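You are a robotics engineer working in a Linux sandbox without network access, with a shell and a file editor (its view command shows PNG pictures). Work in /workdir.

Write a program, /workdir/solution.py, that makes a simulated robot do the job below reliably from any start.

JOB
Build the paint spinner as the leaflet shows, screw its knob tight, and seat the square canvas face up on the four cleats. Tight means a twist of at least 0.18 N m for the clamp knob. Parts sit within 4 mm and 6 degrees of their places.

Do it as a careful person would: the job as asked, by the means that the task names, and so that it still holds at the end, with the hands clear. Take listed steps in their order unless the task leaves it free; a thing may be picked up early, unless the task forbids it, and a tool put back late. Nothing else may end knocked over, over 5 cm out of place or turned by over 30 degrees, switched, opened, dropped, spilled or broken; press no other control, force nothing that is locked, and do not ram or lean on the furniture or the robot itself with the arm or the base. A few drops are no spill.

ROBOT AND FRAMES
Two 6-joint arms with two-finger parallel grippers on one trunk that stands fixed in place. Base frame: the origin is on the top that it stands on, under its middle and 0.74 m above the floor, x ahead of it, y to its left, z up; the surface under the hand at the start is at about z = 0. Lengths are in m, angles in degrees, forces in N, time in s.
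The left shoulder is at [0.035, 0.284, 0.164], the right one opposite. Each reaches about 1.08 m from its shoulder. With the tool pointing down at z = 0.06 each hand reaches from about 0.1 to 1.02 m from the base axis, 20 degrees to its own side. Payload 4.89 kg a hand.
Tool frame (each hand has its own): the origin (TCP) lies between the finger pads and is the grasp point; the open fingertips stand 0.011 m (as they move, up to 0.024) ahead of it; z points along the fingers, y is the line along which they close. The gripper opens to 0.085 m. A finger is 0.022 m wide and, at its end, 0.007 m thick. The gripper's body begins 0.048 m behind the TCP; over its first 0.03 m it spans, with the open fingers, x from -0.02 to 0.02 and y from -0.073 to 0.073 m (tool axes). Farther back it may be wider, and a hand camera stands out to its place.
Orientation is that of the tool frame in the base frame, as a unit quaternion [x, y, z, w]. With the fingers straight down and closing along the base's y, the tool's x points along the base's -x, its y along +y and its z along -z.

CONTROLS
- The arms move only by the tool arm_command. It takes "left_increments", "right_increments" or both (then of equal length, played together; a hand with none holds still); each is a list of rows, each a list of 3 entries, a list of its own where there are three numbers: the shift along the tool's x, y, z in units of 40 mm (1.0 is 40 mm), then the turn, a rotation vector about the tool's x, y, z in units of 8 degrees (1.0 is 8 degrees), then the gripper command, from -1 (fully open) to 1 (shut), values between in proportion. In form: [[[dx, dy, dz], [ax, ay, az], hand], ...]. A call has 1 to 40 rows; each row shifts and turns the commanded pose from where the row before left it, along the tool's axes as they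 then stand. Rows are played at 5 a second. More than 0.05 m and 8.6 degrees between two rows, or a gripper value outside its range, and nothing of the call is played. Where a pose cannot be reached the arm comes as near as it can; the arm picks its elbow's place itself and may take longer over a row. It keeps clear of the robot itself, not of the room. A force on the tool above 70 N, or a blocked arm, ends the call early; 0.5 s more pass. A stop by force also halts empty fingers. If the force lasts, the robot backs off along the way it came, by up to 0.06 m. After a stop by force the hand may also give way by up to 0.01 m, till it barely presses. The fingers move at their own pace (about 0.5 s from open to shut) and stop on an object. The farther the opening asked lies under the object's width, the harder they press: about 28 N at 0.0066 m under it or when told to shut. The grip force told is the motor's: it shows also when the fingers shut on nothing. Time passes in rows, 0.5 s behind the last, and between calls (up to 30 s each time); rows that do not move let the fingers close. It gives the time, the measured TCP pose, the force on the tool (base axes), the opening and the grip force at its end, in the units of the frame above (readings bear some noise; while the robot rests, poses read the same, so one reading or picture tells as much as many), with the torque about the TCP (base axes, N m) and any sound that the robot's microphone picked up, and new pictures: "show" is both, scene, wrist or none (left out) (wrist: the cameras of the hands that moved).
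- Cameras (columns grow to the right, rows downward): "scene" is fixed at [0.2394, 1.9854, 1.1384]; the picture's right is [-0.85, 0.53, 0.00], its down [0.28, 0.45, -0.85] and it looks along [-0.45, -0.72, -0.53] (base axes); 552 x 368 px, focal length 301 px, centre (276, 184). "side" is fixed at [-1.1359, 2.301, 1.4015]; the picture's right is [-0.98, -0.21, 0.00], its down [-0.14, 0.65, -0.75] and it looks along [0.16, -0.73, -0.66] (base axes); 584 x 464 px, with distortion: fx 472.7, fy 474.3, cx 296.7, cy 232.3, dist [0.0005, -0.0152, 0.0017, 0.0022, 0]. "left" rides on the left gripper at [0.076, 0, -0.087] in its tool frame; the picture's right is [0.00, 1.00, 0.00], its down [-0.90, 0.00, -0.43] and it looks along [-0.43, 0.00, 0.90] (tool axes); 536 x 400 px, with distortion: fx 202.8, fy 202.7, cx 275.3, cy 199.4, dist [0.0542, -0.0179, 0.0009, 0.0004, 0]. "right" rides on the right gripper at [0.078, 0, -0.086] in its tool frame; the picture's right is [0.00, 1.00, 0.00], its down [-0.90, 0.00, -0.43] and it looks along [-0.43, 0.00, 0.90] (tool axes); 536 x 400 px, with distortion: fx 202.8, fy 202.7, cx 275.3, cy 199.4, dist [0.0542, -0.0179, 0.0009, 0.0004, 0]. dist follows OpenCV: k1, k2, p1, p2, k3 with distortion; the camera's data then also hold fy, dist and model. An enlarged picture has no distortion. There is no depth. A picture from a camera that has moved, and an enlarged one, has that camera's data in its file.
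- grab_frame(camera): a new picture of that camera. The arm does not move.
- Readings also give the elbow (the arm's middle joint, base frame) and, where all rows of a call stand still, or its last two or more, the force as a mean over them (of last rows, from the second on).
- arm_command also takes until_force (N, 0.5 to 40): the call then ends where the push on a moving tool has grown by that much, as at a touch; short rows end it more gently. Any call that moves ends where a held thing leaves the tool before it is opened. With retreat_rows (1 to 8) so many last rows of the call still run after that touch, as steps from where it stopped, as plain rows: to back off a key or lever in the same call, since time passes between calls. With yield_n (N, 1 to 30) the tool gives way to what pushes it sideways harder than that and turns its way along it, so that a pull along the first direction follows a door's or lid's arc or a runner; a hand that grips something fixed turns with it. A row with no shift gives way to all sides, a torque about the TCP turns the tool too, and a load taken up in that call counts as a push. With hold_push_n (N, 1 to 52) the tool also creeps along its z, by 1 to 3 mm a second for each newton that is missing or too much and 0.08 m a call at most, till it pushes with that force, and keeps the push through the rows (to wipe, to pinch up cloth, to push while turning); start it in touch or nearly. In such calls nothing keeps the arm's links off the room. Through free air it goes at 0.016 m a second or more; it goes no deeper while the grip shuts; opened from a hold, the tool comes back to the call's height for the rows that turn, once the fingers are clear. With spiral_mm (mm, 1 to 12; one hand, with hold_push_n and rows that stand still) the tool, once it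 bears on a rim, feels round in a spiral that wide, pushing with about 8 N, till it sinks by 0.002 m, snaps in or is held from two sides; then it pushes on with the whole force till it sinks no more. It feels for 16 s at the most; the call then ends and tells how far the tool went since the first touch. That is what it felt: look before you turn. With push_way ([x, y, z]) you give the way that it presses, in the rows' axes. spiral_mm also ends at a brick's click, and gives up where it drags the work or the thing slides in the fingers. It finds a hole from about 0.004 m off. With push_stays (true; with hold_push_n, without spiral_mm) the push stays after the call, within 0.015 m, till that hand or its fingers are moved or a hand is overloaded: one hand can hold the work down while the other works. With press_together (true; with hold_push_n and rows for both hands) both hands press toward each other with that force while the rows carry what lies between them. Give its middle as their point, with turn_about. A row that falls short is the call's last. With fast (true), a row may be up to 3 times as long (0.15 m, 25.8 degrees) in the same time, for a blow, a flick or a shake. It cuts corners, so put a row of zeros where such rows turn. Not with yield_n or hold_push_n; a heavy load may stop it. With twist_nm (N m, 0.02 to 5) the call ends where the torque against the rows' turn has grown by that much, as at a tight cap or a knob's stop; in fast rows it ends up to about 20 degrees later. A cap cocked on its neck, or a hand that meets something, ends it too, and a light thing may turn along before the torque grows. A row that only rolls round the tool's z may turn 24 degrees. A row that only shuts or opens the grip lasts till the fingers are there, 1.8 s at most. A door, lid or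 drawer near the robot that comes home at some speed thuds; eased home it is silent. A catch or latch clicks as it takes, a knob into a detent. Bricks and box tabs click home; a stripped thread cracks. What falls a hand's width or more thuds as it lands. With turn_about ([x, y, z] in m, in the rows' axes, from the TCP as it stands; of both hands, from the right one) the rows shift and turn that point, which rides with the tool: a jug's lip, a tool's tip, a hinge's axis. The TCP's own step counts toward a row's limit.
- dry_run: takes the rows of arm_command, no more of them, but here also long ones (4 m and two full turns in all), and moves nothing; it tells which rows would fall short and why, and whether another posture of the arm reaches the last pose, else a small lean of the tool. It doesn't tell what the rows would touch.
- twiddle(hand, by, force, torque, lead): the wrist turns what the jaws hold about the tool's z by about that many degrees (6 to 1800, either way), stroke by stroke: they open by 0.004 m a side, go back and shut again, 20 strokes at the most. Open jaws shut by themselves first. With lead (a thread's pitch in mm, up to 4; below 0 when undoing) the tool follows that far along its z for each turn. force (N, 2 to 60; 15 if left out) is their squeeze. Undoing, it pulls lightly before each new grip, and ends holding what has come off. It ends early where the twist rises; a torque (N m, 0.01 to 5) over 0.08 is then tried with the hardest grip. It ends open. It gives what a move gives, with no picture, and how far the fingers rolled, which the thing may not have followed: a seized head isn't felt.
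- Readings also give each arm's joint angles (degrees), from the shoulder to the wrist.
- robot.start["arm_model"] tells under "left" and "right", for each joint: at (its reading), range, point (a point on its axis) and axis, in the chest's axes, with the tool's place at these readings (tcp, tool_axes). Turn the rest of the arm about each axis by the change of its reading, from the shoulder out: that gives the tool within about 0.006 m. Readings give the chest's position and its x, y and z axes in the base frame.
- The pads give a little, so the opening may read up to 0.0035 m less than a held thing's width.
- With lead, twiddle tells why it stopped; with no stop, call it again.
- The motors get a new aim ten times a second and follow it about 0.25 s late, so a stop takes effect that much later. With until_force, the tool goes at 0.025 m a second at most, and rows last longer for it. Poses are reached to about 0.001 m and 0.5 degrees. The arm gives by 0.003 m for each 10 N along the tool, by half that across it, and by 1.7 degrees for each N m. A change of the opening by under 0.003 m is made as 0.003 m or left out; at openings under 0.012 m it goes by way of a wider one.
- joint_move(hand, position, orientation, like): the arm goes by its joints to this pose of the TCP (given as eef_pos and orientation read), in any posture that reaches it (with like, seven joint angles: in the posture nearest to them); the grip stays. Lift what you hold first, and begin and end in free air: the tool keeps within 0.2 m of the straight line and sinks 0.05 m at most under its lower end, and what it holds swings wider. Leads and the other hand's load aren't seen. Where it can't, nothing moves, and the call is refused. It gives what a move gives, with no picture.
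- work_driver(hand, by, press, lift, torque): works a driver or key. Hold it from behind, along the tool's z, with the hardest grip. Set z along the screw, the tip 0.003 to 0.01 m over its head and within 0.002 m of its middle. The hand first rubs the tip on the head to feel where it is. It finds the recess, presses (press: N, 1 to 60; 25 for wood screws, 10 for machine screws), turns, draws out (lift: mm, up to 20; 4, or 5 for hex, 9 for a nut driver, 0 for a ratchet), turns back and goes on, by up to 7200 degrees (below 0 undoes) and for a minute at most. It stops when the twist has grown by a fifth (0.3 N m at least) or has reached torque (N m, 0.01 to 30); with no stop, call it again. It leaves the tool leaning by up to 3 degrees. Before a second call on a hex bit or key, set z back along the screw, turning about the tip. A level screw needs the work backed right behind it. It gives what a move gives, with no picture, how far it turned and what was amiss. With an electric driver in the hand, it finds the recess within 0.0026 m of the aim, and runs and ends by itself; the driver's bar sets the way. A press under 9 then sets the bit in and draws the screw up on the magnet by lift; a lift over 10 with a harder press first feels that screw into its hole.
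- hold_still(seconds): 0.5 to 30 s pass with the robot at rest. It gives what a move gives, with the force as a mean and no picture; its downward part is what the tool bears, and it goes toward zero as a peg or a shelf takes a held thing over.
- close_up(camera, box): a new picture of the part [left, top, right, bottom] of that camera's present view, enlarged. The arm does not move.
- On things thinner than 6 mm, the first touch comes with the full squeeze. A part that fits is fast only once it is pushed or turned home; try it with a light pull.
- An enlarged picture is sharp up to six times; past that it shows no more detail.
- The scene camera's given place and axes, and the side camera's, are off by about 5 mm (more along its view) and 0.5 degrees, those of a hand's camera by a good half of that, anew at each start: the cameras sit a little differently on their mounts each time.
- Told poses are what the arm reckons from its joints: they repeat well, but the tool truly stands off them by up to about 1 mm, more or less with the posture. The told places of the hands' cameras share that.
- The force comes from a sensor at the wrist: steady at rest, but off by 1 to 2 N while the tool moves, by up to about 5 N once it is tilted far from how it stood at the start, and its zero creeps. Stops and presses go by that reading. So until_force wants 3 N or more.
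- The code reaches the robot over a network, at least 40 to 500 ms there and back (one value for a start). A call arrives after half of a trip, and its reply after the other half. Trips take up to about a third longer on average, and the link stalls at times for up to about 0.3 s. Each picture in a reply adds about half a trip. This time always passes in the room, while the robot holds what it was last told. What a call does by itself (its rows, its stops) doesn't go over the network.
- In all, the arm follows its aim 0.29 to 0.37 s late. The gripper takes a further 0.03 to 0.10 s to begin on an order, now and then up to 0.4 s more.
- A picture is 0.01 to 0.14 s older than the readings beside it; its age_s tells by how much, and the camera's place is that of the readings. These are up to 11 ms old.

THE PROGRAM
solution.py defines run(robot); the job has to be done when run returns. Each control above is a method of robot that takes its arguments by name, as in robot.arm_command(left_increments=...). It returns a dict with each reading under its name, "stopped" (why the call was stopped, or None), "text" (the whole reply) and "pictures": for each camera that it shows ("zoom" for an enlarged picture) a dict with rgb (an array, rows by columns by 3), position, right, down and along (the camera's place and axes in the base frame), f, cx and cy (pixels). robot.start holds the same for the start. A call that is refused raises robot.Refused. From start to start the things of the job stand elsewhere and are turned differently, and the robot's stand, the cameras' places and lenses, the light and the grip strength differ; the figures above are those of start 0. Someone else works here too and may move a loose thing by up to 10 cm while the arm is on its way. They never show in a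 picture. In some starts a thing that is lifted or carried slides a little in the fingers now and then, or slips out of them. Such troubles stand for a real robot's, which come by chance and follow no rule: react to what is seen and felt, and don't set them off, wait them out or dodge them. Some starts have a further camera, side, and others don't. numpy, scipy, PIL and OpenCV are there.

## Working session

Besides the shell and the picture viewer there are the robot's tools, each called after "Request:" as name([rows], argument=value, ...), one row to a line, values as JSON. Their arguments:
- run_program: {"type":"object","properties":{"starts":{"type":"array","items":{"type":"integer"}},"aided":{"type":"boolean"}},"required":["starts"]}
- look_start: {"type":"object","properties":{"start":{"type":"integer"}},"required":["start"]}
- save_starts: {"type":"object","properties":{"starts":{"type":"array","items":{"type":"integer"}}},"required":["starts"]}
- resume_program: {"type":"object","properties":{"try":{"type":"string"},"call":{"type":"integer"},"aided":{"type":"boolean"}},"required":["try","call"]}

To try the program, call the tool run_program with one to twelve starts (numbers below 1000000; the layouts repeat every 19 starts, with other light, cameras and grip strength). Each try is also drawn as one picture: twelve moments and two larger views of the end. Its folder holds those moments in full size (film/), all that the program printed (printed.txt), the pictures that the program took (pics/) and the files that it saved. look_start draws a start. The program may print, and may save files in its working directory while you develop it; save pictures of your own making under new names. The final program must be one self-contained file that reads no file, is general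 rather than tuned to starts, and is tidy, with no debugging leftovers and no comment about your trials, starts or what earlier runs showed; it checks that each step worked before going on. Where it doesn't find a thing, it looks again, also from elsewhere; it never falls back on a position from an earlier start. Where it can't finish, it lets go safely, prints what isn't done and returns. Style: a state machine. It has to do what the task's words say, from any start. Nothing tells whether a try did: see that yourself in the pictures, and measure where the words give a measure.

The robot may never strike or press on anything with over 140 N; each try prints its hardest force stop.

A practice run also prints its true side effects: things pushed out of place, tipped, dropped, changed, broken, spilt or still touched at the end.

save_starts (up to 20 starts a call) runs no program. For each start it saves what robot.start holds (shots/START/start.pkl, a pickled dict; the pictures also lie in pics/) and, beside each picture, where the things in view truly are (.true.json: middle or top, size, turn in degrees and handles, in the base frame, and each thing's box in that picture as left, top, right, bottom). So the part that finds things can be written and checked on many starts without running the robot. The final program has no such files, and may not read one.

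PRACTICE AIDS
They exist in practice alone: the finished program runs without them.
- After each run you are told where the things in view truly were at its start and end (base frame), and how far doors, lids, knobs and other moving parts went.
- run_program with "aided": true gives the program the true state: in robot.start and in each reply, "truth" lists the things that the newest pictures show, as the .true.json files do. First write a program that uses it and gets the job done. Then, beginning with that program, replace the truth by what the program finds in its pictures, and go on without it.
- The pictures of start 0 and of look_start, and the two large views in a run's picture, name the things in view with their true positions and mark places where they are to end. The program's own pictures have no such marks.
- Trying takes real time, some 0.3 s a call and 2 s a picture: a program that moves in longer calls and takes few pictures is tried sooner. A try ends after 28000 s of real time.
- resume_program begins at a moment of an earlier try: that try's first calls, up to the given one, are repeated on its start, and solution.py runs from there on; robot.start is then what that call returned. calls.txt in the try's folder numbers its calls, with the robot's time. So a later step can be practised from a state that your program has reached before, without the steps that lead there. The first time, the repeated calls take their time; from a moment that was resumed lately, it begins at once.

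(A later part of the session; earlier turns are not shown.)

```bash
cd /workdir && cat src/i_job.py
```

```text
# ------------------------------------------------------------------------------------------- the job

class Step(NamedTuple):
    """One step of the leaflet."""
    shape: Shape
    seat: np.ndarray                # in the spinner's frame
    entry: float                    # how far above its seat the part first meets the spinner
    fall: float = 0.0               # how far above its seat it is let go, where it must not be pressed


def step(shape, height, entry, fall=0.0, yaw=0.0, out=(0, 0, 0)):
    return Step(shape, upright(height * MM * UP + out, yaw), entry * MM, fall * MM)


LEAFLET = [step(BEARING, 24, 32), step(HUB, 34, 22), step(LOWER_ARM, 66, 27.5), step(UPPER_ARM, 66, 27.5, yaw=90),
           step(WASHER, 78, 15.5, fall=3.5), step(KNOB, 90.3, 3.2),
           *[step(CLEAT, 67, 11, fall=2, out=ARM_HOLES[1] * MM * heading(azimuth)) for azimuth in (0, 180, 90, 270)],
           step(CANVAS, 105.3, 10, fall=2, yaw=45)]
KNOB_HOME = upright(82 * MM * UP)   # where the knob sits once it is screwed down
KNOB_TORQUE = 0.3                   # N m, well over the 0.18 that count as tight
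OUTWARD_BIAS = 0.3 * MM             # a hole that is pressed on tips outward, so its pin is aimed that way
NUDGES = ((0, 0, 0), (0, 1, 0), (0, -1, 0), (1, 0, 0), (-1, 0, 0), (0, 0, 2), (0, 0, -2),    # mm, mm, degrees
          (1, 1, 0), (-1, 1, 0), (-1, -1, 0), (1, -1, 0))
MOST_TROUBLES = 10                  # at one step


class State(enum.Enum):
    START = enum.auto()
    SURVEY = enum.auto()
    PLAN = enum.auto()
    APPROACH = enum.auto()
    GRASP = enum.auto()
    SET_ASIDE = enum.auto()
    CARRY = enum.auto()
    INSERT = enum.auto()
    CHECK = enum.auto()
    TIGHTEN = enum.auto()
    RECOVER = enum.auto()
    FINISH = enum.auto()
    GIVE_UP = enum.auto()
    END = enum.auto()


class Job:
    """The state machine: each state is the method of its name, which gives the next state."""

    def __init__(self, robot):
        self.rig, self.scene = Rig(robot), Scene()
        self.pilot = Pilot(self.scene)
        self.lookout = Lookout(self.rig, self.scene, self.pilot)
        self.uncalibrated = list(self.rig.arms)
        self.steps = list(LEAFLET)
        self.troubles = 0
        self.shunned = []           # the grasps that have failed at this step
        self.part = self.arm = self.grasp_plan = self.pick = self.put = None
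        self.detour = False         # whether the part must first be laid down in a freer place

    def run(self):
        state = State.START
        while state is not State.END:
            try:
                state = getattr(self, state.name.lower())()
            except Trouble as trouble:
                print(f"{state.name}: {trouble}")
                self.troubles += 1
                state = State.RECOVER if self.troubles <= MOST_TROUBLES else State.GIVE_UP

    # What the states share

    @property
    def step(self):
        return self.steps[0]

    @property
    def rise(self):
        return {CANVAS: 0.04, CLEAT: 0.032}.get(self.step.shape, 0.07)

    @property
    def watcher(self):
        """The hand whose camera guides the part; its own would see the canvas only edge on."""
        return self.arm.other if self.part.shape is CANVAS else self.arm

    def goals(self):
        """The poses in which the part may be let go; a cleat may take any free hole."""
        return [self.scene.spinner @ step.seat @ upright(step.fall * UP, yaw) for step in self.steps
                if step.shape is self.step.shape for yaw in range(0, 360, step.shape.symmetry or 15)]

    def spare_places(self, part):
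        """Poses in which the part can be laid down in the freest place on the board."""
        scene = self.scene
        spots = apply(scene.board.pose, level_grid((-0.09, 0.06), (-0.3, 0.31), 0.02, 0.03).reshape(-1, 3))
        pegs = [apply(scene.board.pose, solid.corners) for solid in BOARD.solids[1:]]
        others = np.vstack(pegs + [apply(thing.pose, thing.shape.skin) for thing in scene.known(part)])
        room = np.minimum(cdist(spots[:, :2], others[:, :2]).min(1), 0.12)
        spot = spots[np.argmax(room - 0.1 * np.hypot(spots[:, 0] - 0.33, spots[:, 1]))]
        axis = part.pose[:3, 2]
        rest = turn(80 * unit(np.cross(UP, axis + (1e-6, 0, 0)))) @ UP if part.shape is CLEAT else UP
        attitude = swing(axis, rest) @ part.pose[:3, :3]
        return [scene.resting(part.shape, turn((0, 0, yaw)) @ attitude, spot) for yaw in range(0, 360, 30)]

    def freest_yaw(self):
        """How to turn the cross so that it hangs least over the parts that are still to be fetched."""
        scene = self.scene
        later = np.vstack([part.corners for part in scene.known(scene.hub, scene.lower, scene.upper, *scene.seats)])

        def crowding(yaw):
            ends = [scene.spinner[:3, 3] + r * heading(yaw + a) for a in range(0, 360, 90) for r in (0.08, 0.12)]
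            return np.exp(-cdist(np.array(ends)[:, :2], later[:, :2]).min() / 0.03) + abs(yaw - 45) / 2000

        return min(range(0, 90, 5), key=crowding)

    def let_go(self, opening, rise):
        arm = self.arm
        arm.load = None
        arm.jaws(opening)
        out = shifted(arm.aim, -0.04 * arm.aim[:3, 2] * (self.part.shape is CANVAS))
        arm.glide(out, out, shifted(out, rise * UP), step=0.015)

    def next_step(self):
        self.steps.pop(0)
        self.troubles, self.shunned = 0, []
        return State.PLAN if self.steps else State.FINISH

    # The states

    def start(self):
        for arm in self.rig.arms:
            arm.glide(self.lookout.overhead(arm), step=0.04)
        return State.SURVEY

    def survey(self):
        scene = self.scene
        views = self.lookout.sweep(LOOKOUTS)
        if self.uncalibrated:
            scene.find_board(views)
            scene.find(views, [scene.foot, scene.canvas])
            self.pilot.choose_parks(self.rig.arms)
            while self.uncalibrated and scene.foot.pose is not None:
                self.lookout.calibrate(self.uncalibrated[0])
                self.uncalibrated.pop(0)
            scene.find_board(views)
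        held = [arm.load for arm in self.rig.arms if arm.load]
        if not scene.take_stock(views, held):
            scene.take_stock(views + self.lookout.sweep(FURTHER_LOOKOUTS), held)
        if scene.foot.pose is None or self.uncalibrated:
            raise Trouble("the foot was not found")
        if not self.candidates():
            raise Trouble(f"the {self.step.shape.name} was not found")
        return State.CARRY if held else State.PLAN

    def candidates(self):
        return [part for part in self.scene.known(*self.scene.seats) if part.shape is self.step.shape]

    def plan(self):
        scene, arms = self.scene, self.rig.arms
        if self.step.shape is KNOB and scene.knob in scene.seats:
            return State.TIGHTEN
        if not self.candidates():
            return State.SURVEY
        if self.step.shape is HUB:
            scene.place_spinner(upright(scene.spinner[:3, 3], self.freest_yaw()))
        for self.detour, dearest in ((False, 6), (False, 11), (True, np.inf), (False, np.inf)):
            for self.part in sorted(self.candidates(), key=lambda part: tilt_of(part.pose) > 45):
                goals = self.spare_places(self.part) if self.detour else self.goals()
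                plan = Planner(scene, self.part, self.shunned).transfer(arms, goals, self.rise, dearest)
                if plan:
                    self.grasp_plan, self.pick, self.put = plan
                    self.arm = self.pick.there.arm
                    self.shunned.append((self.arm, self.pick.there.tool))
                    return State.APPROACH
        self.part.pose = None
        raise Trouble(f"there is no way to take hold of the {self.part.name}")

    def approach(self):
        arm, pick = self.arm, self.pick
        arm.jaws(pick.opening)
        if not self.pilot.go(pick.hover, (pick.there, self.put.hover, self.put.there)):
            self.pilot.travel(pick.hover, pick.there)
        if not self.lookout.inspect(arm, self.part):
            raise Trouble(f"the {self.part.name} is not where it was")
        change = inverse(pick.there.tool) @ self.part.pose @ self.grasp_plan.tool
        if norm(change[:3, 3]) > 0.004 or norm(turn_vector(change[:3, :3])) > 7:
            self.shunned.pop()
            raise Trouble(f"the {self.part.name} lies otherwise than it seemed to")
        return State.GRASP

    def grasp(self):
        arm, part, pick = self.arm, self.part, self.pick
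        there = part.pose @ self.grasp_plan.tool
        hover = shifted(there, pick.hover.tool[:3, 3] - pick.there.tool[:3, 3])
        arm.settle(hover)
        if arm.move(there, step=0.004, until_force=5) and norm(arm.tool[:3, 3] - there[:3, 3]) > 0.002:
            arm.glide(hover, step=0.015)
            raise Trouble(f"the fingers met something on their way to the {part.name}")
        arm.jaws(0.0)
        if abs(arm.width + 0.001 - self.grasp_plan.width) > 0.003:
            arm.jaws(pick.opening)
            arm.glide(hover, step=0.015)
            raise Trouble(f"the fingers did not close on the {part.name} as they should")
        arm.load, arm.grip = part, inverse(arm.tool) @ part.pose
        if arm.move(shifted(there, 0.014 * UP), hover, step=0.005, until_force=12):
            raise Trouble(f"the {part.name} is caught on something")
        return State.SET_ASIDE if self.detour else State.CARRY

    def set_aside(self):
        arm = self.arm
        goals = [shifted(place, 0.002 * UP) for place in self.spare_places(self.part)]
        put = Planner(self.scene, self.part).put(arm, arm.grip, arm.width, goals, 0.05)
        if not put:
            raise Trouble(f"there is no place to lay the {self.part.name} down")
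        self.pilot.travel(put.hover, put.there)
        arm.move(shifted(put.there.tool, -0.006 * UP), step=0.003, until_force=4)
        self.let_go(put.opening, 0.05)
        return State.PLAN

    def carry(self):
        arm = self.arm
        if self.watcher is arm:
            self.lookout.gauge(arm, arm)
        self.put = Planner(self.scene, self.part).put(arm, arm.grip, arm.width, self.goals(), self.rise)
        if not self.put:
            return State.SET_ASIDE
        self.pilot.travel(self.put.hover, self.put.there)
        return State.INSERT

    def insert(self):
        arm, part = self.arm, self.part
        if self.watcher is not arm:
            self.lookout.watch(self.watcher)
        self.lookout.locate(self.watcher)
        self.lookout.gauge(arm, self.watcher)
        alike = [step for step in self.steps if step.shape is part.shape]
        self.steps[:len(alike)] = sorted(alike, key=lambda step: norm((self.scene.spinner @ step.seat - part.pose)[:2, 3]))
        step, goal = self.step, most_like(part.shape, self.goals()[0], part.pose)
        if part.shape is CLEAT:
            goal = self.lookout.find_hole(arm, goal)
            goal = shifted(goal, OUTWARD_BIAS * unit((goal - self.scene.spinner)[:3, 3] * (1, 1, 0)))
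        there = goal @ inverse(arm.grip)
        arm.settle(shifted(there, (step.entry - step.fall + 0.003) * UP))
        home = self.ease_in(there) if part.shape in (CLEAT, CANVAS) else self.feel_in(goal)
        if not home:
            arm.glide(shifted(arm.aim, step.entry * UP), step=0.002)
            arm.glide(shifted(there, self.rise * UP), step=0.015)
            raise Trouble(f"the {part.name} did not go onto its seat")
        self.let_go(self.put.opening, 0.07)
        return State.CHECK

    def feel_in(self, goal):
        """Lowers the held part till it bears, nudging it where it catches; tells whether it got home."""
        arm = self.arm
        for x, y, spin in NUDGES:
            there = goal @ upright((x * MM, y * MM, 0), spin) @ inverse(arm.grip)
            level = shifted(there, UP * (arm.aim[2, 3] - there[2, 3]))
            arm.move(level)
            arm.move(there, step=0.002, until_force=9, yield_n=1.5)
            if arm.tool[2, 3] - there[2, 3] < 0.0015:
                return True
        return False

    def ease_in(self, there):
        """Lowers the held part bit by bit, giving way to the springy cross; tells whether it got home."""
        arm = self.arm
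        free, push = arm.feel(arm.aim), np.zeros(3)
        for _ in range(30):
            height = arm.tool[2, 3] - there[2, 3]
            if norm(push[:2]) > 0.7:
                shift = 0.8 * MM * unit(push * (1, 1, 0))
            elif push[2] > 1.2 or height < 0.5 * MM:
                return push[2] < 1.2
            else:
                shift = -MM * UP
            push = arm.feel(shifted(arm.aim, shift)) - free
        return False

    def check(self):
        scene, part = self.scene, self.part
        view = self.lookout.locate(self.watcher, part)
        if not self.lookout.is_seated(view, part, self.step.seat):
            raise Trouble(f"the {part.name} does not sit in its place")
        scene.seats[part] = self.step.seat
        scene.place_spinner(scene.spinner)
        return State.TIGHTEN if part is scene.knob else self.next_step()

    def tighten(self):
        scene = self.scene
        worker, helper = self.stations()
        arm = worker.there.arm
        arm.jaws(worker.opening)
        self.pilot.travel(worker.hover, worker.there)
        before = scene.spinner
        self.lookout.locate(arm)
        change = scene.spinner @ inverse(before)
        arm.other.jaws(helper.opening)
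        if not self.pilot.go(helper.hover, make_room=False):
            raise Trouble("the other hand finds no way to the cross")
        try:
            arm.other.settle(change @ helper.hover.tool)
            if arm.other.move(change @ helper.there.tool, step=0.004, until_force=4):
                raise Trouble("the hand that is to hold the cross met something")
            arm.other.jaws(0.026)
            arm.settle(change @ worker.there.tool)
            tight = self.screw(arm)
        finally:
            for reach in (worker, helper):
                hand = reach.there.arm
                hand.jaws(reach.opening)
                hand.glide(shifted(hand.aim, reach.hover.tool[:3, 3] - reach.there.tool[:3, 3]), step=0.015)
        view = self.lookout.locate(arm)
        if not (self.lookout.is_seated(view, scene.knob, KNOB_HOME) and tight):
            raise Trouble("the knob is not screwed down tight")
        return self.next_step()

    def screw(self, arm):
        for _ in range(5):
            reply = self.rig.call("twiddle", hand=arm.name, by=1800, lead=THREAD_PITCH, torque=KNOB_TORQUE)
            arm.aim, arm.opening = arm.tool, arm.width
            if reply["stopped"]:
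                self.scene.seats[self.scene.knob] = KNOB_HOME
                return "torque asked for" in reply["stopped"]
        return False

    def stations(self):
        """How one hand comes down over the knob, and the other one over an end of the cross."""
        scene = self.scene
        planner = Planner(scene, None)
        knob = grasp_at(np.array([0, 0, 0.01]), heading(90), -UP, 0.005, 0.035, 0).tool
        over_knob = apply(scene.spinner @ scene.seats[scene.knob], knob[:3, 3])
        options = []
        for arm in self.rig.arms:
            rolls = [pose(over_knob, tool_down(yaw)) for yaw in range(0, 360, 20)]
            swept = list(filter(None, (Posture.at(arm, shifted(tool, z * UP)) for tool in rolls for z in (-0.008, 0.07))))
            workers = list(filter(None, (planner.reach(arm, tool, 0.07 * UP, [0.05]) for tool in rolls)))
            for azimuth, pitch in itertools.product(yaw_of(scene.spinner) + np.arange(0, 360, 90), (50, 60)):
                fingers = tool_down(azimuth + 180, pitch)
                tip = scene.spinner[:3, 3] + 0.107 * heading(azimuth) + 0.067 * UP
                helper = planner.reach(arm.other, pose(tip - 0.023 * fingers[:, 2], fingers), -0.05 * fingers[:, 2], [0.045])
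                if helper and not any(helper.there.meets(posture, 0.0) for posture in swept):
                    options += [(worker.cost + helper.cost + (arm is not self.arm), worker, helper) for worker in workers
                                if not helper.hover.meets(worker.hover, 0.03)]
        if not options:
            raise Trouble("there is no room for both hands at the spinner")
        return min(options, key=lambda option: option[0])[1:]

    def recover(self):
        arm = self.arm
        if arm and arm.load:
            self.rig.call("hold_still", seconds=1.0)
            if arm.width < 0.004:
                arm.load.pose = None
                arm.load = None
        if self.scene.spinner is None or self.scene.foot.pose is None:
            return State.SURVEY
        return State.CARRY if arm and arm.load else State.PLAN

    def finish(self):
        for arm in self.rig.arms:
            self.pilot.park(arm)
        print("The spinner is built, its knob is tight and the canvas is seated.")
        return State.END

    def give_up(self):
        print("Not done:", ", ".join(step.shape.name for step in self.steps))
        return State.END


def run(robot):
    Job(robot).run()
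```

```bash
cd /workdir && cat dev/sim.py dev/why.py dev/trace.py dev/resume.py dev/x_go.py dev/rec.py; cat src/f_scene.py
```

```text
"""Offline kinematic run of the state machine with perfect perception. python3 dev/sim.py 0-18 | 100-140 [-v]"""
import sys,time,traceback; sys.path.insert(0,'/workdir/dev')
from show import *
from scipy.spatial.transform import Rotation
S=source(); cv2.setNumThreads(1)
FOUND=pickle.load(open('/workdir/dev/found.pkl','rb'))
def set_board(sc,B): sc.board.pose=sc.leaflets.pose=B; sc.room.pose=S.upright(B[:3,3])
def split(F): return (F[0],F[1:]) if abs(F[0][2,3])<1e-4 and abs(F[1][2,3]-0.009)<2e-3 else (F[-1],F[:-1])
def layout(n):
    if n<19: return split(FOUND[n])
    rng=np.random.default_rng(n); sc=S.Scene(); B=S.upright((rng.uniform(.30,.356),rng.uniform(-.07,.066),0),rng.normal(0,.5)); set_board(sc,B)
    sc.canvas.pose=B@S.RACK
    bases=[S.Thing(S.Shape('b',bulk=[S.lathe([(78,0),(78,100)])]),S.pose((.06,y,0))) for y in(-.42,.42)]
    pegs=S.Thing(S.Shape('p',bulk=S.BOARD.solids[1:]),B)
    for k,p in enumerate(sc.parts[:11]):
        for t in range(500):
            b,P=split(FOUND[rng.integers(19)]); j=rng.integers(7,11) if k>=7 else k
            m=S.apply(B@S.inverse(b)@P[j],p.shape.middle)+np.r_[rng.normal(0,.025,2),0]*(p is not sc.washer)
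            Q=S.turn((0,0,90+rng.normal(0,10) if 'arm' in p.name else rng.uniform(0,360)))
            if k>=7 and rng.random()<.09: Q=Q@S.turn((0,80,0))
            off=sc.off_board(m)
            if p is sc.hub and -.006<off<.045 and rng.random()<.6: Q=Q@S.turn((0,60,0))@S.turn((0,0,rng.uniform(0,90)))
            elif p.shape in(S.BEARING,S.KNOB) and 0<off<.013: Q=S.turn((0,-17,0))
            elif p is sc.hub and -.002<off<.016 or k>=7 and abs(off)<.005: continue
            p.pose=sc.resting(p.shape,Q,m); sk=S.apply(p.pose,p.shape.skin)
            if p is sc.washer or S.Space(sc.known(p)+bases+[pegs,sc.mast,sc.leaflets]).gap(sk)>.008 and S.norm((m-S.apply(B,S.WASHER_STAND))[:2])>.045: break
    return B,[p.pose for p in sc.parts]
class Fake:
    class Refused(Exception): pass
    def __init__(s,n):
        s.start=pickle.load(open('/workdir/shots/%d/start.pkl'%(n%19),'rb')); s.r=dict(s.start); s.hits={}; s.n=0; s.state=''
    def bind(s,job): s.job=job; s.aim={a.name:a.tool for a in job.rig.arms}
    def put(s,a,T,q):
        s.r[a.name+'_eef_pos']=T[:3,3].copy(); s.r[a.name+'_orientation']=Rotation.from_matrix(T[:3,:3]).as_quat(); s.r[a.name+'_joint angles']=np.insert(q,2,0); s.aim[a.name]=T
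        job=s.job; p=S.Posture(a,q); H=S.hand_points(T,s.r[a.name+'_width']); L=np.vstack([p.inner[10:],p.outer])
        g={'hand':s.space.gap(H),'link':s.space.gap(L[:,:3],L[:,3]),'arm':S.sphere_gap(p.spheres,S.Posture(a.other,a.other.joints).spheres)-.015,
           'self':S.sphere_gap(np.vstack([p.outer[9:],p.hand]),p.inner[:21])-.02}
        if a.load and s.state=='carry': g['load']=s.space.gap(S.apply(T@a.grip,a.load.shape.skin))
        for k,v in g.items():
            key=(s.state,job.steps[0].shape.name if job.steps else '',k)
            if v<0: s.hits[key]=min(s.hits.get(key,0),round(v*1e3))
    def reply(s,text='',stopped=None):
        s.n+=1; s.r['time_s']+=0.8; return dict(s.r,text=text,stopped=stopped)
    def arm_command(s,left_increments=None,right_increments=None,**k):
        a=s.job.rig.arms[left_increments is None]; T=s.aim[a.name]; q=a.joints; s.space=S.Space(s.job.scene.obstacles(s.job.part,a.load))
        for d,w,g in left_increments or right_increments:
            assert S.norm(d)*.04<=.0501 and S.norm(w)*8<=8.6
            T=T@S.pose(np.array(d)*.04,S.turn(np.array(w)*8)); q2=a.model.solve(T,1 if q[4]>0 else -1,0.0); s.r['time_s']+=.2
            if q2 is None or np.abs(q2-q).max()>60: return s.reply('out of reach')
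            q=q2; o=(1-g)/2*.085; s.r[a.name+'_width']=o if o>.002 or s.state not in('grasp',) and not a.load else s.job.grasp_plan.width; s.put(a,T,q)
        return s.reply()
    def joint_move(s,hand,position,orientation,like):
        a=getattr(s.job.rig,hand); s.space=S.Space(s.job.scene.obstacles(s.job.part)); s.hits[(s.state,'','joint_move')]=0
        s.put(a,S.pose(position,Rotation.from_quat(orientation).as_matrix()),np.array(like)[list(S.JOINTS)]); return s.reply()
    def hold_still(s,seconds): return s.reply()
    def twiddle(s,**k): return s.reply('','torque asked for')
def simulate(n,verbose=False,hook=None):
    B,P=layout(n); robot=Fake(n); job=S.Job(robot); robot.bind(job); sc=job.scene; out=[]; t0=time.process_time(); true=dict(zip(sc.parts,P))
    S.print=lambda *a: out.append((job.steps[0].shape.name+' ' if job.steps else '')+' '.join(map(str,a)))
    for a in job.rig.arms: a.camera.look_wide=lambda: None
    sc.find_board=lambda v: set_board(sc,B)
    def find(v,wanted):
        for p in wanted: p.pose=true[p]
    sc.find=find; L=job.lookout
    def calibrate(arm):
        tip=S.apply(sc.foot.pose,S.SPINDLE_TIP.middle); ok=0
        for yaw,offset in S.SPINDLE_VIEWS:
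            R=S.tool_down(yaw-45*arm.model.side); ok+=job.pilot.visit(arm,S.pose(tip-R@offset*1e-3,R))
        if ok<5: out.append('calib only %d'%ok)
    def inspect(arm,part):
        eye=(arm.tool@arm.camera.mount)[:3,3]; o=S.Posture(arm.other,arm.other.joints)
        if any(t.hides([part.middle],eye) for t in sc.known(part)+[sc.mast] if t.distance([part.middle])[0]>.009) or S.sphere_gap(np.c_[np.linspace(eye,part.middle,20),np.zeros(20)],np.vstack([o.spheres,S.Posture(arm,arm.joints).inner]))<0: out.append('hidden '+part.name)
        return True
    L.calibrate=calibrate; L.inspect=inspect; L.gauge=lambda *a: None; L.locate=lambda *a: None; L.find_hole=lambda a,g: g; L.is_seated=lambda *a: True; L.missing=lambda *a: []
    def wrap(name):
        f=getattr(job,name)
        def g():
            robot.state=name; t=time.process_time()
            if hook: hook(job,name)
            try: r=f()
            finally:
                for p in sc.known(): true[p]=p.pose
            if name=='plan' and r is S.State.APPROACH:
                if job.detour: out.append('detour '+job.part.name)
                if verbose: print('plan',job.part.name,(job.part.middle*1e3).round(),job.arm.name,'cost %.1f+%.1f lean %d/%d w %d'%(job.pick.cost,job.put.cost,S.lean_of(job.pick.there.tool),S.lean_of(job.put.there.tool),job.grasp_plan.width*1e3),job.pick.there.q.round(),job.put.there.q.round(),'cpu %.1f t %d'%(time.process_time()-t,robot.r['time_s']))
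            return r
        setattr(job,name,g)
    for st in S.State:
        if st is not S.State.END: wrap(st.name.lower())
    S.MOST_TROUBLES=3
    try: job.run()
    except KeyboardInterrupt: return job
    except Exception: out.append(traceback.format_exc())
    done=not job.steps; msgs=[m for m in dict.fromkeys(out) if 'is built' not in m and 'Not done' not in m]
    return '%d %s t%d cpu%d %s %s'%(n,'ok' if done else 'FAIL',robot.r['time_s'],time.process_time()-t0,['%s%s'%(m,' x%d'%out.count(m) if out.count(m)>1 else '') for m in msgs] or '',' '.join('%s:%s'%('/'.join(k),v) for k,v in robot.hits.items()))
if __name__=='__main__':
    from multiprocessing import Pool
    N=[]
    for a in sys.argv[1].split(','): N+=list(range(int(a.split('-')[0]),int(a.split('-')[-1])+1))
    if '-v' in sys.argv:
        for n in N: print(simulate(n,True))
    else:
        with Pool(2) as Pl:
            clean=[]
            for o in Pl.imap(simulate,N):
                if len(o.replace('carry//joint_move:0','').replace('finish//joint_move:0','').split())>4: print(o[:400],flush=True)
                else: clean.append([int(o.split()[2][1:]),int(o.split()[3][3:])])
            print('clean',len(clean),'of',len(N),'time,cpu',np.mean(clean,0) if clean else '')
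"""python3 dev/why.py N: runs the sim to its first Trouble and tells what blocked the routes"""
from sim import *
from collections import Counter
from scipy.spatial.distance import cdist
NM=lambda p: np.array(['base']*5+['sh']*5+['up']*11+['elb']*4+['fore']*11+['w1']*5+['w2']*4+['w3']*6+['hand']*len(p.hand))
def pair(a,b,na,nb):
    d=cdist(a[:,:3],b[:,:3])-a[:,3:]-b[:,3]; i,j=np.unravel_index(d.argmin(),d.shape); return '%s-%s %d'%(na[i],nb[j],d.min()*1e3)
def reason(r,p,other,margin,floor):
    if p is None: return 'no ik'
    N=NM(p)
    if not p.is_clear(r.space,0.008):
        L=np.vstack([p.inner[10:],p.outer]); return 'unclear self %s fore %s link %d'%(pair(p.spheres[34:],p.inner[:21],N[34:],N),pair(p.spheres[47:],p.outer[:9],N[47:],N[25:]),r.space.gap(L[:,:3],L[:,3])*1e3)
    if p.meets(other,0.019): return 'other '+pair(p.spheres,other.spheres,N,N)
    b=r.body(p.tool)
    if b[:,2].min()<=floor: return 'floor'
    if r.space.gap(b)<=margin: return 'gap %d<%d'%(r.space.gap(b)*1e3,margin*1e3)
    return 'load'
for n in map(int,sys.argv[1].split(',')):
    LOGS=[]; al=S.Router.allows; ex=S.Router.exits; rt=S.Router.route; last=[]
    def allows(r,p,other,margin,floor=0.0):
        ok=al(r,p,other,margin,floor)
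        if not ok: last.append(reason(r,p,other,margin,floor))
        return ok
    def exits(r,st,other):
        del last[:]; o=ex(r,st,other); LOGS.append('   exits %s n=%d %s'%((st.tool[:3,3]*1e3).round(),len(o),last[:3])); del last[:]; return o
    def route(r,a,b,other,*x):
        LOGS.append('route %s other %s'%(r.arm.name,other.q.round())); o=rt(r,a,b,other,*x); LOGS.append('   -> %s %s'%(bool(o),Counter(' '.join(x.split()[:2]) for x in last).most_common(3))); return o
    S.Router.allows,S.Router.exits,S.Router.route=allows,exits,route
    def hook(job,name):
        if name=='recover': raise KeyboardInterrupt
        del LOGS[:]
    job=simulate(n,False,hook); print('==',n,[a.joints.round() for a in job.rig.arms]); print('\n'.join(l[:220] for l in LOGS[:int(sys.argv[2]) if len(sys.argv)>2 else 12]))
    S.Router.allows,S.Router.exits,S.Router.route=al,ex,rt
NAMES={'foot':'spinner foot','bearing':'thrust bearing','hub':'spinner hub','washer':'brass washer','knob':'clamp knob','cleat':'canvas cleat','canvas':'square canvas'}
FITS=[]; EV=open('events.pkl','wb')
_fit=Fit.__init__
def fit_init(self,*a,**k): _fit(self,*a,**k); FITS.append(self.share)
Fit.__init__=fit_init
def vs(part):
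    if part.pose is None: return part.name+' None'
    L=[t for t in TRUTH.get('last',[]) if t['name']==NAMES.get(part.name,part.name)]
    o='%s %s t%.0f y%.0f'%(part.name,(part.middle*1e3).round(1),tilt_of(part.pose),yaw_of(part.pose))
    if L:
        t=min(L,key=lambda t:norm(t['centre']-part.middle)); o+=' | err %s t%s y%s'%(((part.middle-t['centre'])*1e3).round(1),t['tilt'],t['yaw'])
    return o
def snap(sc,arms): return dict(board=sc.board.pose,poses=[p.pose for p in sc.parts],seats={sc.parts.index(p):s for p,s in sc.seats.items()},spinner=sc.spinner,arms={a.name:dict(corr=a.camera.correction,tool=a.tool,aim=a.aim,q=a.joints,width=a.width,load=a.load and sc.parts.index(a.load),grip=a.grip) for a in arms})
def wrap_look(name):
    f=getattr(Lookout,name); static=isinstance(Lookout.__dict__[name],staticmethod)
    def g(self,*a,**k):
        TAG[0]=name; del FITS[:]; sc=self.scene; r='EXC'; n0=NV[0]; before=snap(sc,self.arms)
        part=next((x for x in a if isinstance(x,Thing)),None)
        if name=='gauge': part=a[0].load; g0=a[0].grip
        if name in('locate','calibrate'): part=sc.hub if sc.hub in sc.seats else sc.foot
        try: r=f(*a,**k) if static else f(self,*a,**k); return r
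        finally:
            x=''
            if name=='gauge': x='d %s r %s w %.1f'%(((apply(a[0].grip,part.shape.middle)-apply(g0,part.shape.middle))*1e3).round(1),turn_vector(a[0].grip[:3,:3]@g0[:3,:3].T).round(1),a[0].width*1e3)
            if part: log('   ',name,'v%d'%(NV[0]-1),'sh %.2f'%max(FITS+[0]),r if isinstance(r,(bool,np.bool_,str)) else '',vs(part),x)
            pickle.dump(dict(kind=name,v0=n0,v1=NV[0],part=part and sc.parts.index(part),before=before,after=snap(sc,self.arms),share=max(FITS+[0]),result=r if isinstance(r,(bool,np.bool_,str)) else None),EV); EV.flush()
    setattr(Lookout,name,g)
for n in('sweep','calibrate','inspect','gauge','locate','is_seated'): wrap_look(n)
def wrap_state(name):
    f=getattr(Job,name)
    def g(self):
        log(name.upper(),self.steps[0].shape.name if self.steps else '','#%d'%NC[0],'t%.0f'%self.rig.readings['time_s'],'cpu%.0f'%time.process_time())
        pickle.dump(dict(kind=name.upper(),call=NC[0],steps=len(self.steps),before=snap(self.scene,self.rig.arms)),EV); EV.flush()
        try: r=f(self)
        except Trouble as t: log('TROUBLE',name,t); raise
        except Exception: log(traceback.format_exc()); raise
        if name=='plan' and r is State.APPROACH: log('    plan',self.arm.name,'detour' if self.detour else '','cost %.1f+%.1f lean %d/%d w %d'%(self.pick.cost,self.put.cost,lean_of(self.pick.there.tool),lean_of(self.put.there.tool),self.grasp_plan.width*1e3),self.pick.there.q.round(),self.put.there.q.round())
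        if name=='survey': log('    ',[(p.name,None if p.pose is None else ((p.middle*1e3).round().astype(int).tolist(),int(tilt_of(p.pose)))) for p in self.scene.parts if p not in self.scene.seats])
        return r
    setattr(Job,name,g)
for s in State:
    if s is not State.END: wrap_state(s.name.lower())
_feel=Arm.feel
def feel(self,goal):
    f=_feel(self,goal); log('      feel',(self.tool[:3,3]*1e3).round(1),f); return f
Arm.feel=feel
_fh=Lookout.find_hole
def find_hole(self,arm,goal):
    TAG[0]='hole'; del FITS[:]; g=_fh(self,arm,goal); log('    hole v%d'%(NV[0]-1),'sh %.2f'%max(FITS),(g[:3,3]*1e3).round(1),'moved',((g-goal)[:2,3]*1e3).round(1),'out',unit((goal-self.scene.spinner)[:2,3]).round(2)); return g
Lookout.find_hole=find_hole
import glob, os
def _all(f):
    f=open(f,'rb'); out=[]
    while True:
        try: out.append(pickle.load(f))
        except Exception: return out
def restore(robot,run,call,kind=None):
    d='/workdir/runs/'+run
    class R0: start=pickle.load(open(d+'/start.pkl' if os.path.exists(d+'/start.pkl') else '/workdir/shots/%s/start.pkl'%run.split('start')[1],'rb'))
    job=Job(R0); job.rig.robot=robot; job.rig.call('hold_still',seconds=0.5); NC[0]=call+1
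    e=[e for e in _all(d+'/events.pkl') if e.get('call')==call and kind in(None,e['kind'])][0]; sn=e['before']; sc=job.scene
    sc.board.pose=sc.leaflets.pose=sn['board']; sc.room.pose=upright(sn['board'][:3,3])
    for p,T in zip(sc.parts,sn['poses']): p.pose=T
    sc.seats={sc.parts[k]:s for k,s in sn['seats'].items()}; sc.spinner=sn['spinner']
    V=_all(d+'/views.pkl')
    for a in job.rig.arms:
        s=sn['arms'][a.name]; a.aim=s['aim']; a.grip=s['grip']; a.load=s['load'] and sc.parts[s['load']]; a.opening=0 if a.load else s['width']
        a.camera.correction=sn['arms'][a.name].get('corr',([np.eye(4)]+[v['corr'] for v in V if v['hand']==a.name])[-1])
        if a.load: job.arm,job.part=a,a.load
    job.uncalibrated=[]; job.steps=job.steps[len(job.steps)-e['steps']:]; job.pilot.choose_parks(job.rig.arms)
    return job
def run(robot):
    job=restore(robot,RUN,CALL); job.start=lambda: STATE; job.run()

# ---- development only
import pickle, time, traceback
np.set_printoptions(precision=4,suppress=True,linewidth=200)
LOG=open('log.txt','w',buffering=1)
def log(*a): print(*a,file=LOG)
VIEWS=open('views.pkl','wb'); NV=[0]; TRUTH={}; TAG=['']; NC=[0]
_call=Rig.call
def call(self,control,**kw):
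    r=_call(self,control,**kw); NC[0]+=1
    if r.get('truth') and r.get('pictures'): TRUTH['last']=r['truth']
    if control=='close_up':
        arm=self.left if kw['camera']=='left' else self.right
        p=dict(r['pictures']['zoom']); p['rgb']=cv2.imencode('.png',np.ascontiguousarray(p['rgb']))[1]
        pickle.dump(dict(i=NV[0],tag=TAG[0],pic=p,hand=arm.name,mount=arm.camera.mount,corr=arm.camera.correction,width=arm.width,truth=r.get('truth'),q=arm.joints,call=NC[0]),VIEWS); VIEWS.flush(); NV[0]+=1
    elif control!='dry_run':
        opt={k:v for k,v in kw.items() if 'increments' not in k and k not in('push_way','like','position','orientation')}
        extra=[x for x in r['text'].split('\n') if not x.startswith(('left_','right_','chest','time_s','head','left joints','right joints','stopped'))]
        if opt or r['stopped'] or extra:
            h=kw.get('hand') or ('left' if 'left_increments' in kw else 'right')
            st=r['stopped']; st='TOUCH' if st and 'changed by as much' in st else st
            log(f'  #{NC[0]}',control[:7],h,opt,r[h+'_eef_pos'],'F',r[h+'_contact_force'],'w',r[h+'_width'],st or '',extra or '')
    return r
Rig.call=call
_rig=Rig.__init__
def rig_init(self,robot):
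    pickle.dump(dict(robot.start),open('start.pkl','wb')); _rig(self,robot)
Rig.__init__=rig_init


# ------------------------------------------------------------------------------------ finding things

RINGS = (BEARING, WASHER, KNOB)
LIKELY = 0.38                       # the least merit of a sighting


def level_grid(xs, ys, cell, z):
    x, y = np.meshgrid(np.arange(*xs, cell), np.arange(*ys, cell))
    return np.dstack([x, y, np.full_like(x, z)])


def ring_hints(view):
    """Places where a disc of about the size of the bearing, washer and knob has a hole."""
    cell, height = 1.25 * MM, 0.018
    rows, columns = view.rgb.shape[:2]
    seen = view.on_level([(0, 0), (columns, 0), (0, rows), (columns, rows)], height)
    low, high = np.maximum(seen.min(0), view.eye - 0.4), np.minimum(seen.max(0), view.eye + 0.4)
    grid = level_grid((low[0], high[0]), (low[1], high[1]), cell, height)
    level = cv2.remap(view.rgb, np.float32(view.project(grid)), None, cv2.INTER_LINEAR, borderMode=cv2.BORDER_REPLICATE)
    runs = edge_directions(*contrast(level, 1.0))
    u, v = np.meshgrid(*[np.arange(-18, 19)] * 2)
    score = 1.0
    for radius, spread in ((16.3, 1.8), (5.5, 2.2)):
        band = np.exp(-((np.hypot(u, v) * cell / MM - radius) / spread) ** 2)
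        kernel = band / band.sum() * np.exp(2j * np.arctan2(v, u))
        match = cv2.filter2D(runs[..., 0], -1, kernel.real) + cv2.filter2D(runs[..., 1], -1, kernel.imag)
        score = score * np.maximum(match, 0) ** (2 / 3 if radius > 10 else 1 / 3)
    peaks = (score == cv2.dilate(score, np.ones((21, 21)))) & (score > 0.2)
    return [(place, 0.0) for place in grid[peaks][np.argsort(-score[peaks])[:6]]]


def blob_hints(view, shape, mask):
    """Places and headings of the patches of a mask that are big enough to be this shape."""
    count, labels, stats, _ = cv2.connectedComponentsWithStats(cv2.morphologyEx(mask, cv2.MORPH_OPEN, np.ones((3, 3))))
    hints = []
    for label in np.flatnonzero(stats[1:, cv2.CC_STAT_AREA] > 60) + 1:
        places = view.on_level(np.argwhere(labels == label)[:, ::-1], 0.03 if shape.height > 0.03 else 0.018)
        area = len(places) * view.pixel_size(places.mean(0)) ** 2
        if 0.2 < area / min(4 * shape.radius * shape.height, 2.5 * shape.radius ** 2):
            middle, sides, angle = cv2.minAreaRect(np.float32(places[:, :2]))
            hints.append((np.r_[middle, places[0, 2]], angle + 90 * (sides[0] < sides[1])))
    return hints


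def bright_strips(view):
    """A mask of what is white, narrow, and brighter than what lies beside it."""
    blue = cv2.GaussianBlur(np.float32(view.rgb[..., 2]), (0, 0), 1)
    size = int(0.045 / view.pixel_size(view.on_level(view.centre, 0)))
    strips = (blue > 1.17 * cv2.morphologyEx(blue, cv2.MORPH_OPEN, np.ones((size, size)))) & (view.hsv[..., 2] > 0.6)
    return strips * view.mask("white")


def ways_to_lie(shape, yaw, near_edge):
    """Lists of the orientations in which a part can rest, the likeliest list first."""
    def around(tilt, spins=(0,), step=10):
        return [turn((0, 0, a)) @ turn((0, tilt, 0)) @ turn((0, 0, b)) for a in range(0, 360, step) for b in spins]

    def along(*rolls):
        return [turn((0, 0, yaw + d)) @ turn((roll, 0, 0)) for roll in rolls for d in np.arange(-3, 3.1, 0.75)]

    standing = [turn((0, 0, a)) for a in np.arange(0, shape.symmetry or 1, 7.5)]
    if shape is CLEAT:
        return [standing + around(80)] + [around(62) + around(98)] * near_edge
    if shape is HUB:
        return [standing, around(60, (0, 30, 60)), around(90, (0, 30, 60)) + around(140, (0, 45))]
    if shape in (LOWER_ARM, UPPER_ARM):
        return [along(0), along(-90, 90)]
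    if shape is CANVAS:
        return [along(90)]
    return [standing] + [around(16, step=45) + around(27, step=30)] * (near_edge and shape is not FOOT)


class Scene:
    """What is known of the things on the table."""

    def __init__(self):
        self.board, self.leaflets, self.room = (Thing(shape) for shape in (BOARD, LEAFLETS, ROOM))
        self.mast = Thing(MAST, np.eye(4))
        self.parts = [Thing(shape) for shape in (FOOT, BEARING, HUB, LOWER_ARM, UPPER_ARM, WASHER, KNOB,
                                                 CLEAT, CLEAT, CLEAT, CLEAT, CANVAS)]
        self.foot, self.bearing, self.hub, self.lower, self.upper, self.washer, self.knob = self.parts[:7]
        self.cleats, self.canvas = self.parts[7:11], self.parts[11]
        self.spinner = None         # under the middle of the foot, with x along the lower arm
        self.parks = {}             # for each arm, the postures in which it can wait
        self.seats = {self.foot: np.eye(4)}     # the parts that are built in, with their poses in the spinner

    def find_board(self, views):
        grid = level_grid((0.0, 0.8), (-0.8, 0.8), 2.5 * MM, BOARD_SIZE[2])
        wood = np.uint8(sum(sample(view.mask("wood"), view.project(grid)) for view in views) > 0)
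        wood = cv2.morphologyEx(cv2.morphologyEx(wood, cv2.MORPH_CLOSE, np.ones((3, 3))), cv2.MORPH_OPEN, np.ones((9, 9)))
        best = (0, None)
        for yaw in np.arange(-20, 20.1, 1.0):
            outline = apply(upright((0, 0, 0), yaw), BOARD.solids[0].corners)[:, :2] / (2.5 * MM) + 200
            kernel = cv2.fillConvexPoly(np.zeros((401, 401), np.float32), cv2.convexHull(np.int32(outline.round())), 1)
            cover = cv2.filter2D(np.float32(wood), -1, kernel / kernel.sum(), borderType=cv2.BORDER_CONSTANT)
            if cover.max() > best[0]:
                best = cover.max(), upright(grid[cover > cover.max() - 0.002].mean(0) * (1, 1, 0), yaw)
        if best[0] < 0.6:
            raise Trouble("the board was not found")
        fit = Fit(views, BOARD, best[1], (0.02, 0.02, 0, 0, 0, 3), reach=12 * MM)
        self.board.pose = self.leaflets.pose = fit.pose
        self.room.pose = upright(fit.pose[:3, 3])

    def off_board(self, points):
        """How far each point lies outside the board's outline; it is negative inside."""
        return (np.abs(apply(inverse(self.board.pose), points)[..., :2]) - BOARD_SIZE[:2] / 2).max(-1)

    def resting(self, shape, rotation, middle):
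        """The pose of a part with its middle over this point, let down onto board or table."""
        place = pose(middle - rotation @ shape.middle, rotation)
        corners = apply(place, shape.corners)
        ground = BOARD_SIZE[2] * (self.off_board(corners) < 0)
        if shape is WASHER and norm((apply(self.board.pose, WASHER_STAND) - middle)[:2]) < 0.012:
            ground = WASHER_STAND[2]
        return shifted(place, UP * (ground - corners[:, 2]).max())

    def open_to_view(self, view, point, screens):
        """Whether the point lies over the table, well within the view, and behind nothing."""
        return (view.inside(view.project(point), 12) and self.room.distance([point - 0.06 * UP])[0] < 0
                and not any(screen.hides([point], view.eye, -2 * MM)[0] for screen in screens)
                and not self.leaflets.hides([view.on_level(view.project(point), 0.0)], view.eye)[0])

    def examine(self, view, shape, place, yaw, reach, screens=()):
        """How well the shape, resting near this place, explains the view, and its pose there."""
        best = (0.0, None)
        for rank, rotations in enumerate(ways_to_lie(shape, yaw, bool(abs(self.off_board(place)) < 0.022))):
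            if best[0] > (0.9 if shape in RINGS else 0.62):
                break
            guesses = []
            for rotation in rotations:
                height = apply(self.resting(shape, rotation, place), shape.middle)[2]
                guesses.append(self.resting(shape, rotation, view.on_level(view.project(place), height)))
            for guess in search(view, shape, guesses, reach, screens, keep=3):
                loose = 1.0 if tilt_of(guess) > 1 and shape is not CANVAS else 0.1
                fit = Fit([view], shape, guess, (0.003, 0.003, 0.002 * loose, 4 * loose, 4 * loose, 6), screens)
                best = max(best, (0.92 ** rank * merit(view, shape, fit, screens), fit.pose), key=lambda pair: pair[0])
        return best

    def sightings(self, view, shape):
        """The merits and poses of whatever looks like this shape in a wide view."""
        if shape in RINGS:
            hints = view.rings
        else:
            hints = blob_hints(view, shape, bright_strips(view) if shape is LOWER_ARM else view.mask(shape.colour))
        screens = [part for part in self.known() if part is self.canvas or part in self.seats]
        reach = 0.006 if shape in RINGS else 0.6 * shape.radius
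        found = [self.examine(view, shape, place, yaw, reach, screens) for place, yaw in hints
                 if self.open_to_view(view, place, screens)]
        return [sighting for sighting in found if sighting[0] > LIKELY]

    def find_canvas(self, views):
        guess = self.board.pose @ RACK
        best = (LIKELY, None)
        for view in views:
            if view.inside(view.project(apply(guess, CANVAS.middle))):
                fit = Fit([view], CANVAS, search(view, CANVAS, [guess], 0.04)[0], (0.003, 0.003, 0.001, 1, 2, 2))
                best = max(best, (merit(view, CANVAS, fit), fit.pose), key=lambda pair: pair[0])
        self.canvas.pose = best[1]

    def find(self, views, wanted):
        """Gives the wanted parts the poses at which the views show them best, or None."""
        for part in wanted:
            part.pose = None
        if self.canvas in wanted:
            self.find_canvas(views)
        ranked = []
        for shape in {part.shape for part in wanted} - {CANVAS}:
            found = [(value, Thing(shape, place)) for view in views for value, place in self.sightings(view, shape)]
            for value, thing in found:
                agreeing = [v for v, other in found if other is not thing and norm(other.middle - thing.middle) < 0.012]
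                ranked.append((value + 0.5 * max(agreeing + [0.7 * value]), thing))
        for value, thing in sorted(ranked, key=lambda pair: -pair[0]):
            taken = any(part.distance([thing.middle])[0] < 0.004 for part in self.known())
            waiting = [part for part in wanted if part.shape is thing.shape and part.pose is None]
            if waiting and not taken and (thing.shape not in RINGS or value > 0.9):
                waiting[0].pose = thing.pose

    def take_stock(self, views, held):
        """Looks for the spinner, if it is lost, and for all loose parts; tells whether all were found."""
        if self.foot.pose is None:
            self.find(views, [self.foot])
        if self.foot.pose is not None:
            self.place_spinner(upright(self.foot.pose[:3, 3], 0 if self.spinner is None else yaw_of(self.spinner)))
        self.find(views, [part for part in self.parts if part not in self.seats and part not in held])
        return len(self.known()) == len(self.parts)

    def known(self, *but):
        return [part for part in self.parts if part.pose is not None and part not in but]

    def obstacles(self, *but):
        fixtures = (self.room, self.mast, self.board, self.leaflets)
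        return [thing for thing in fixtures if thing.pose is not None] + self.known(*but)

    def place_spinner(self, place):
        self.spinner = place
        for part, seat in self.seats.items():
            part.pose = place @ seat
```

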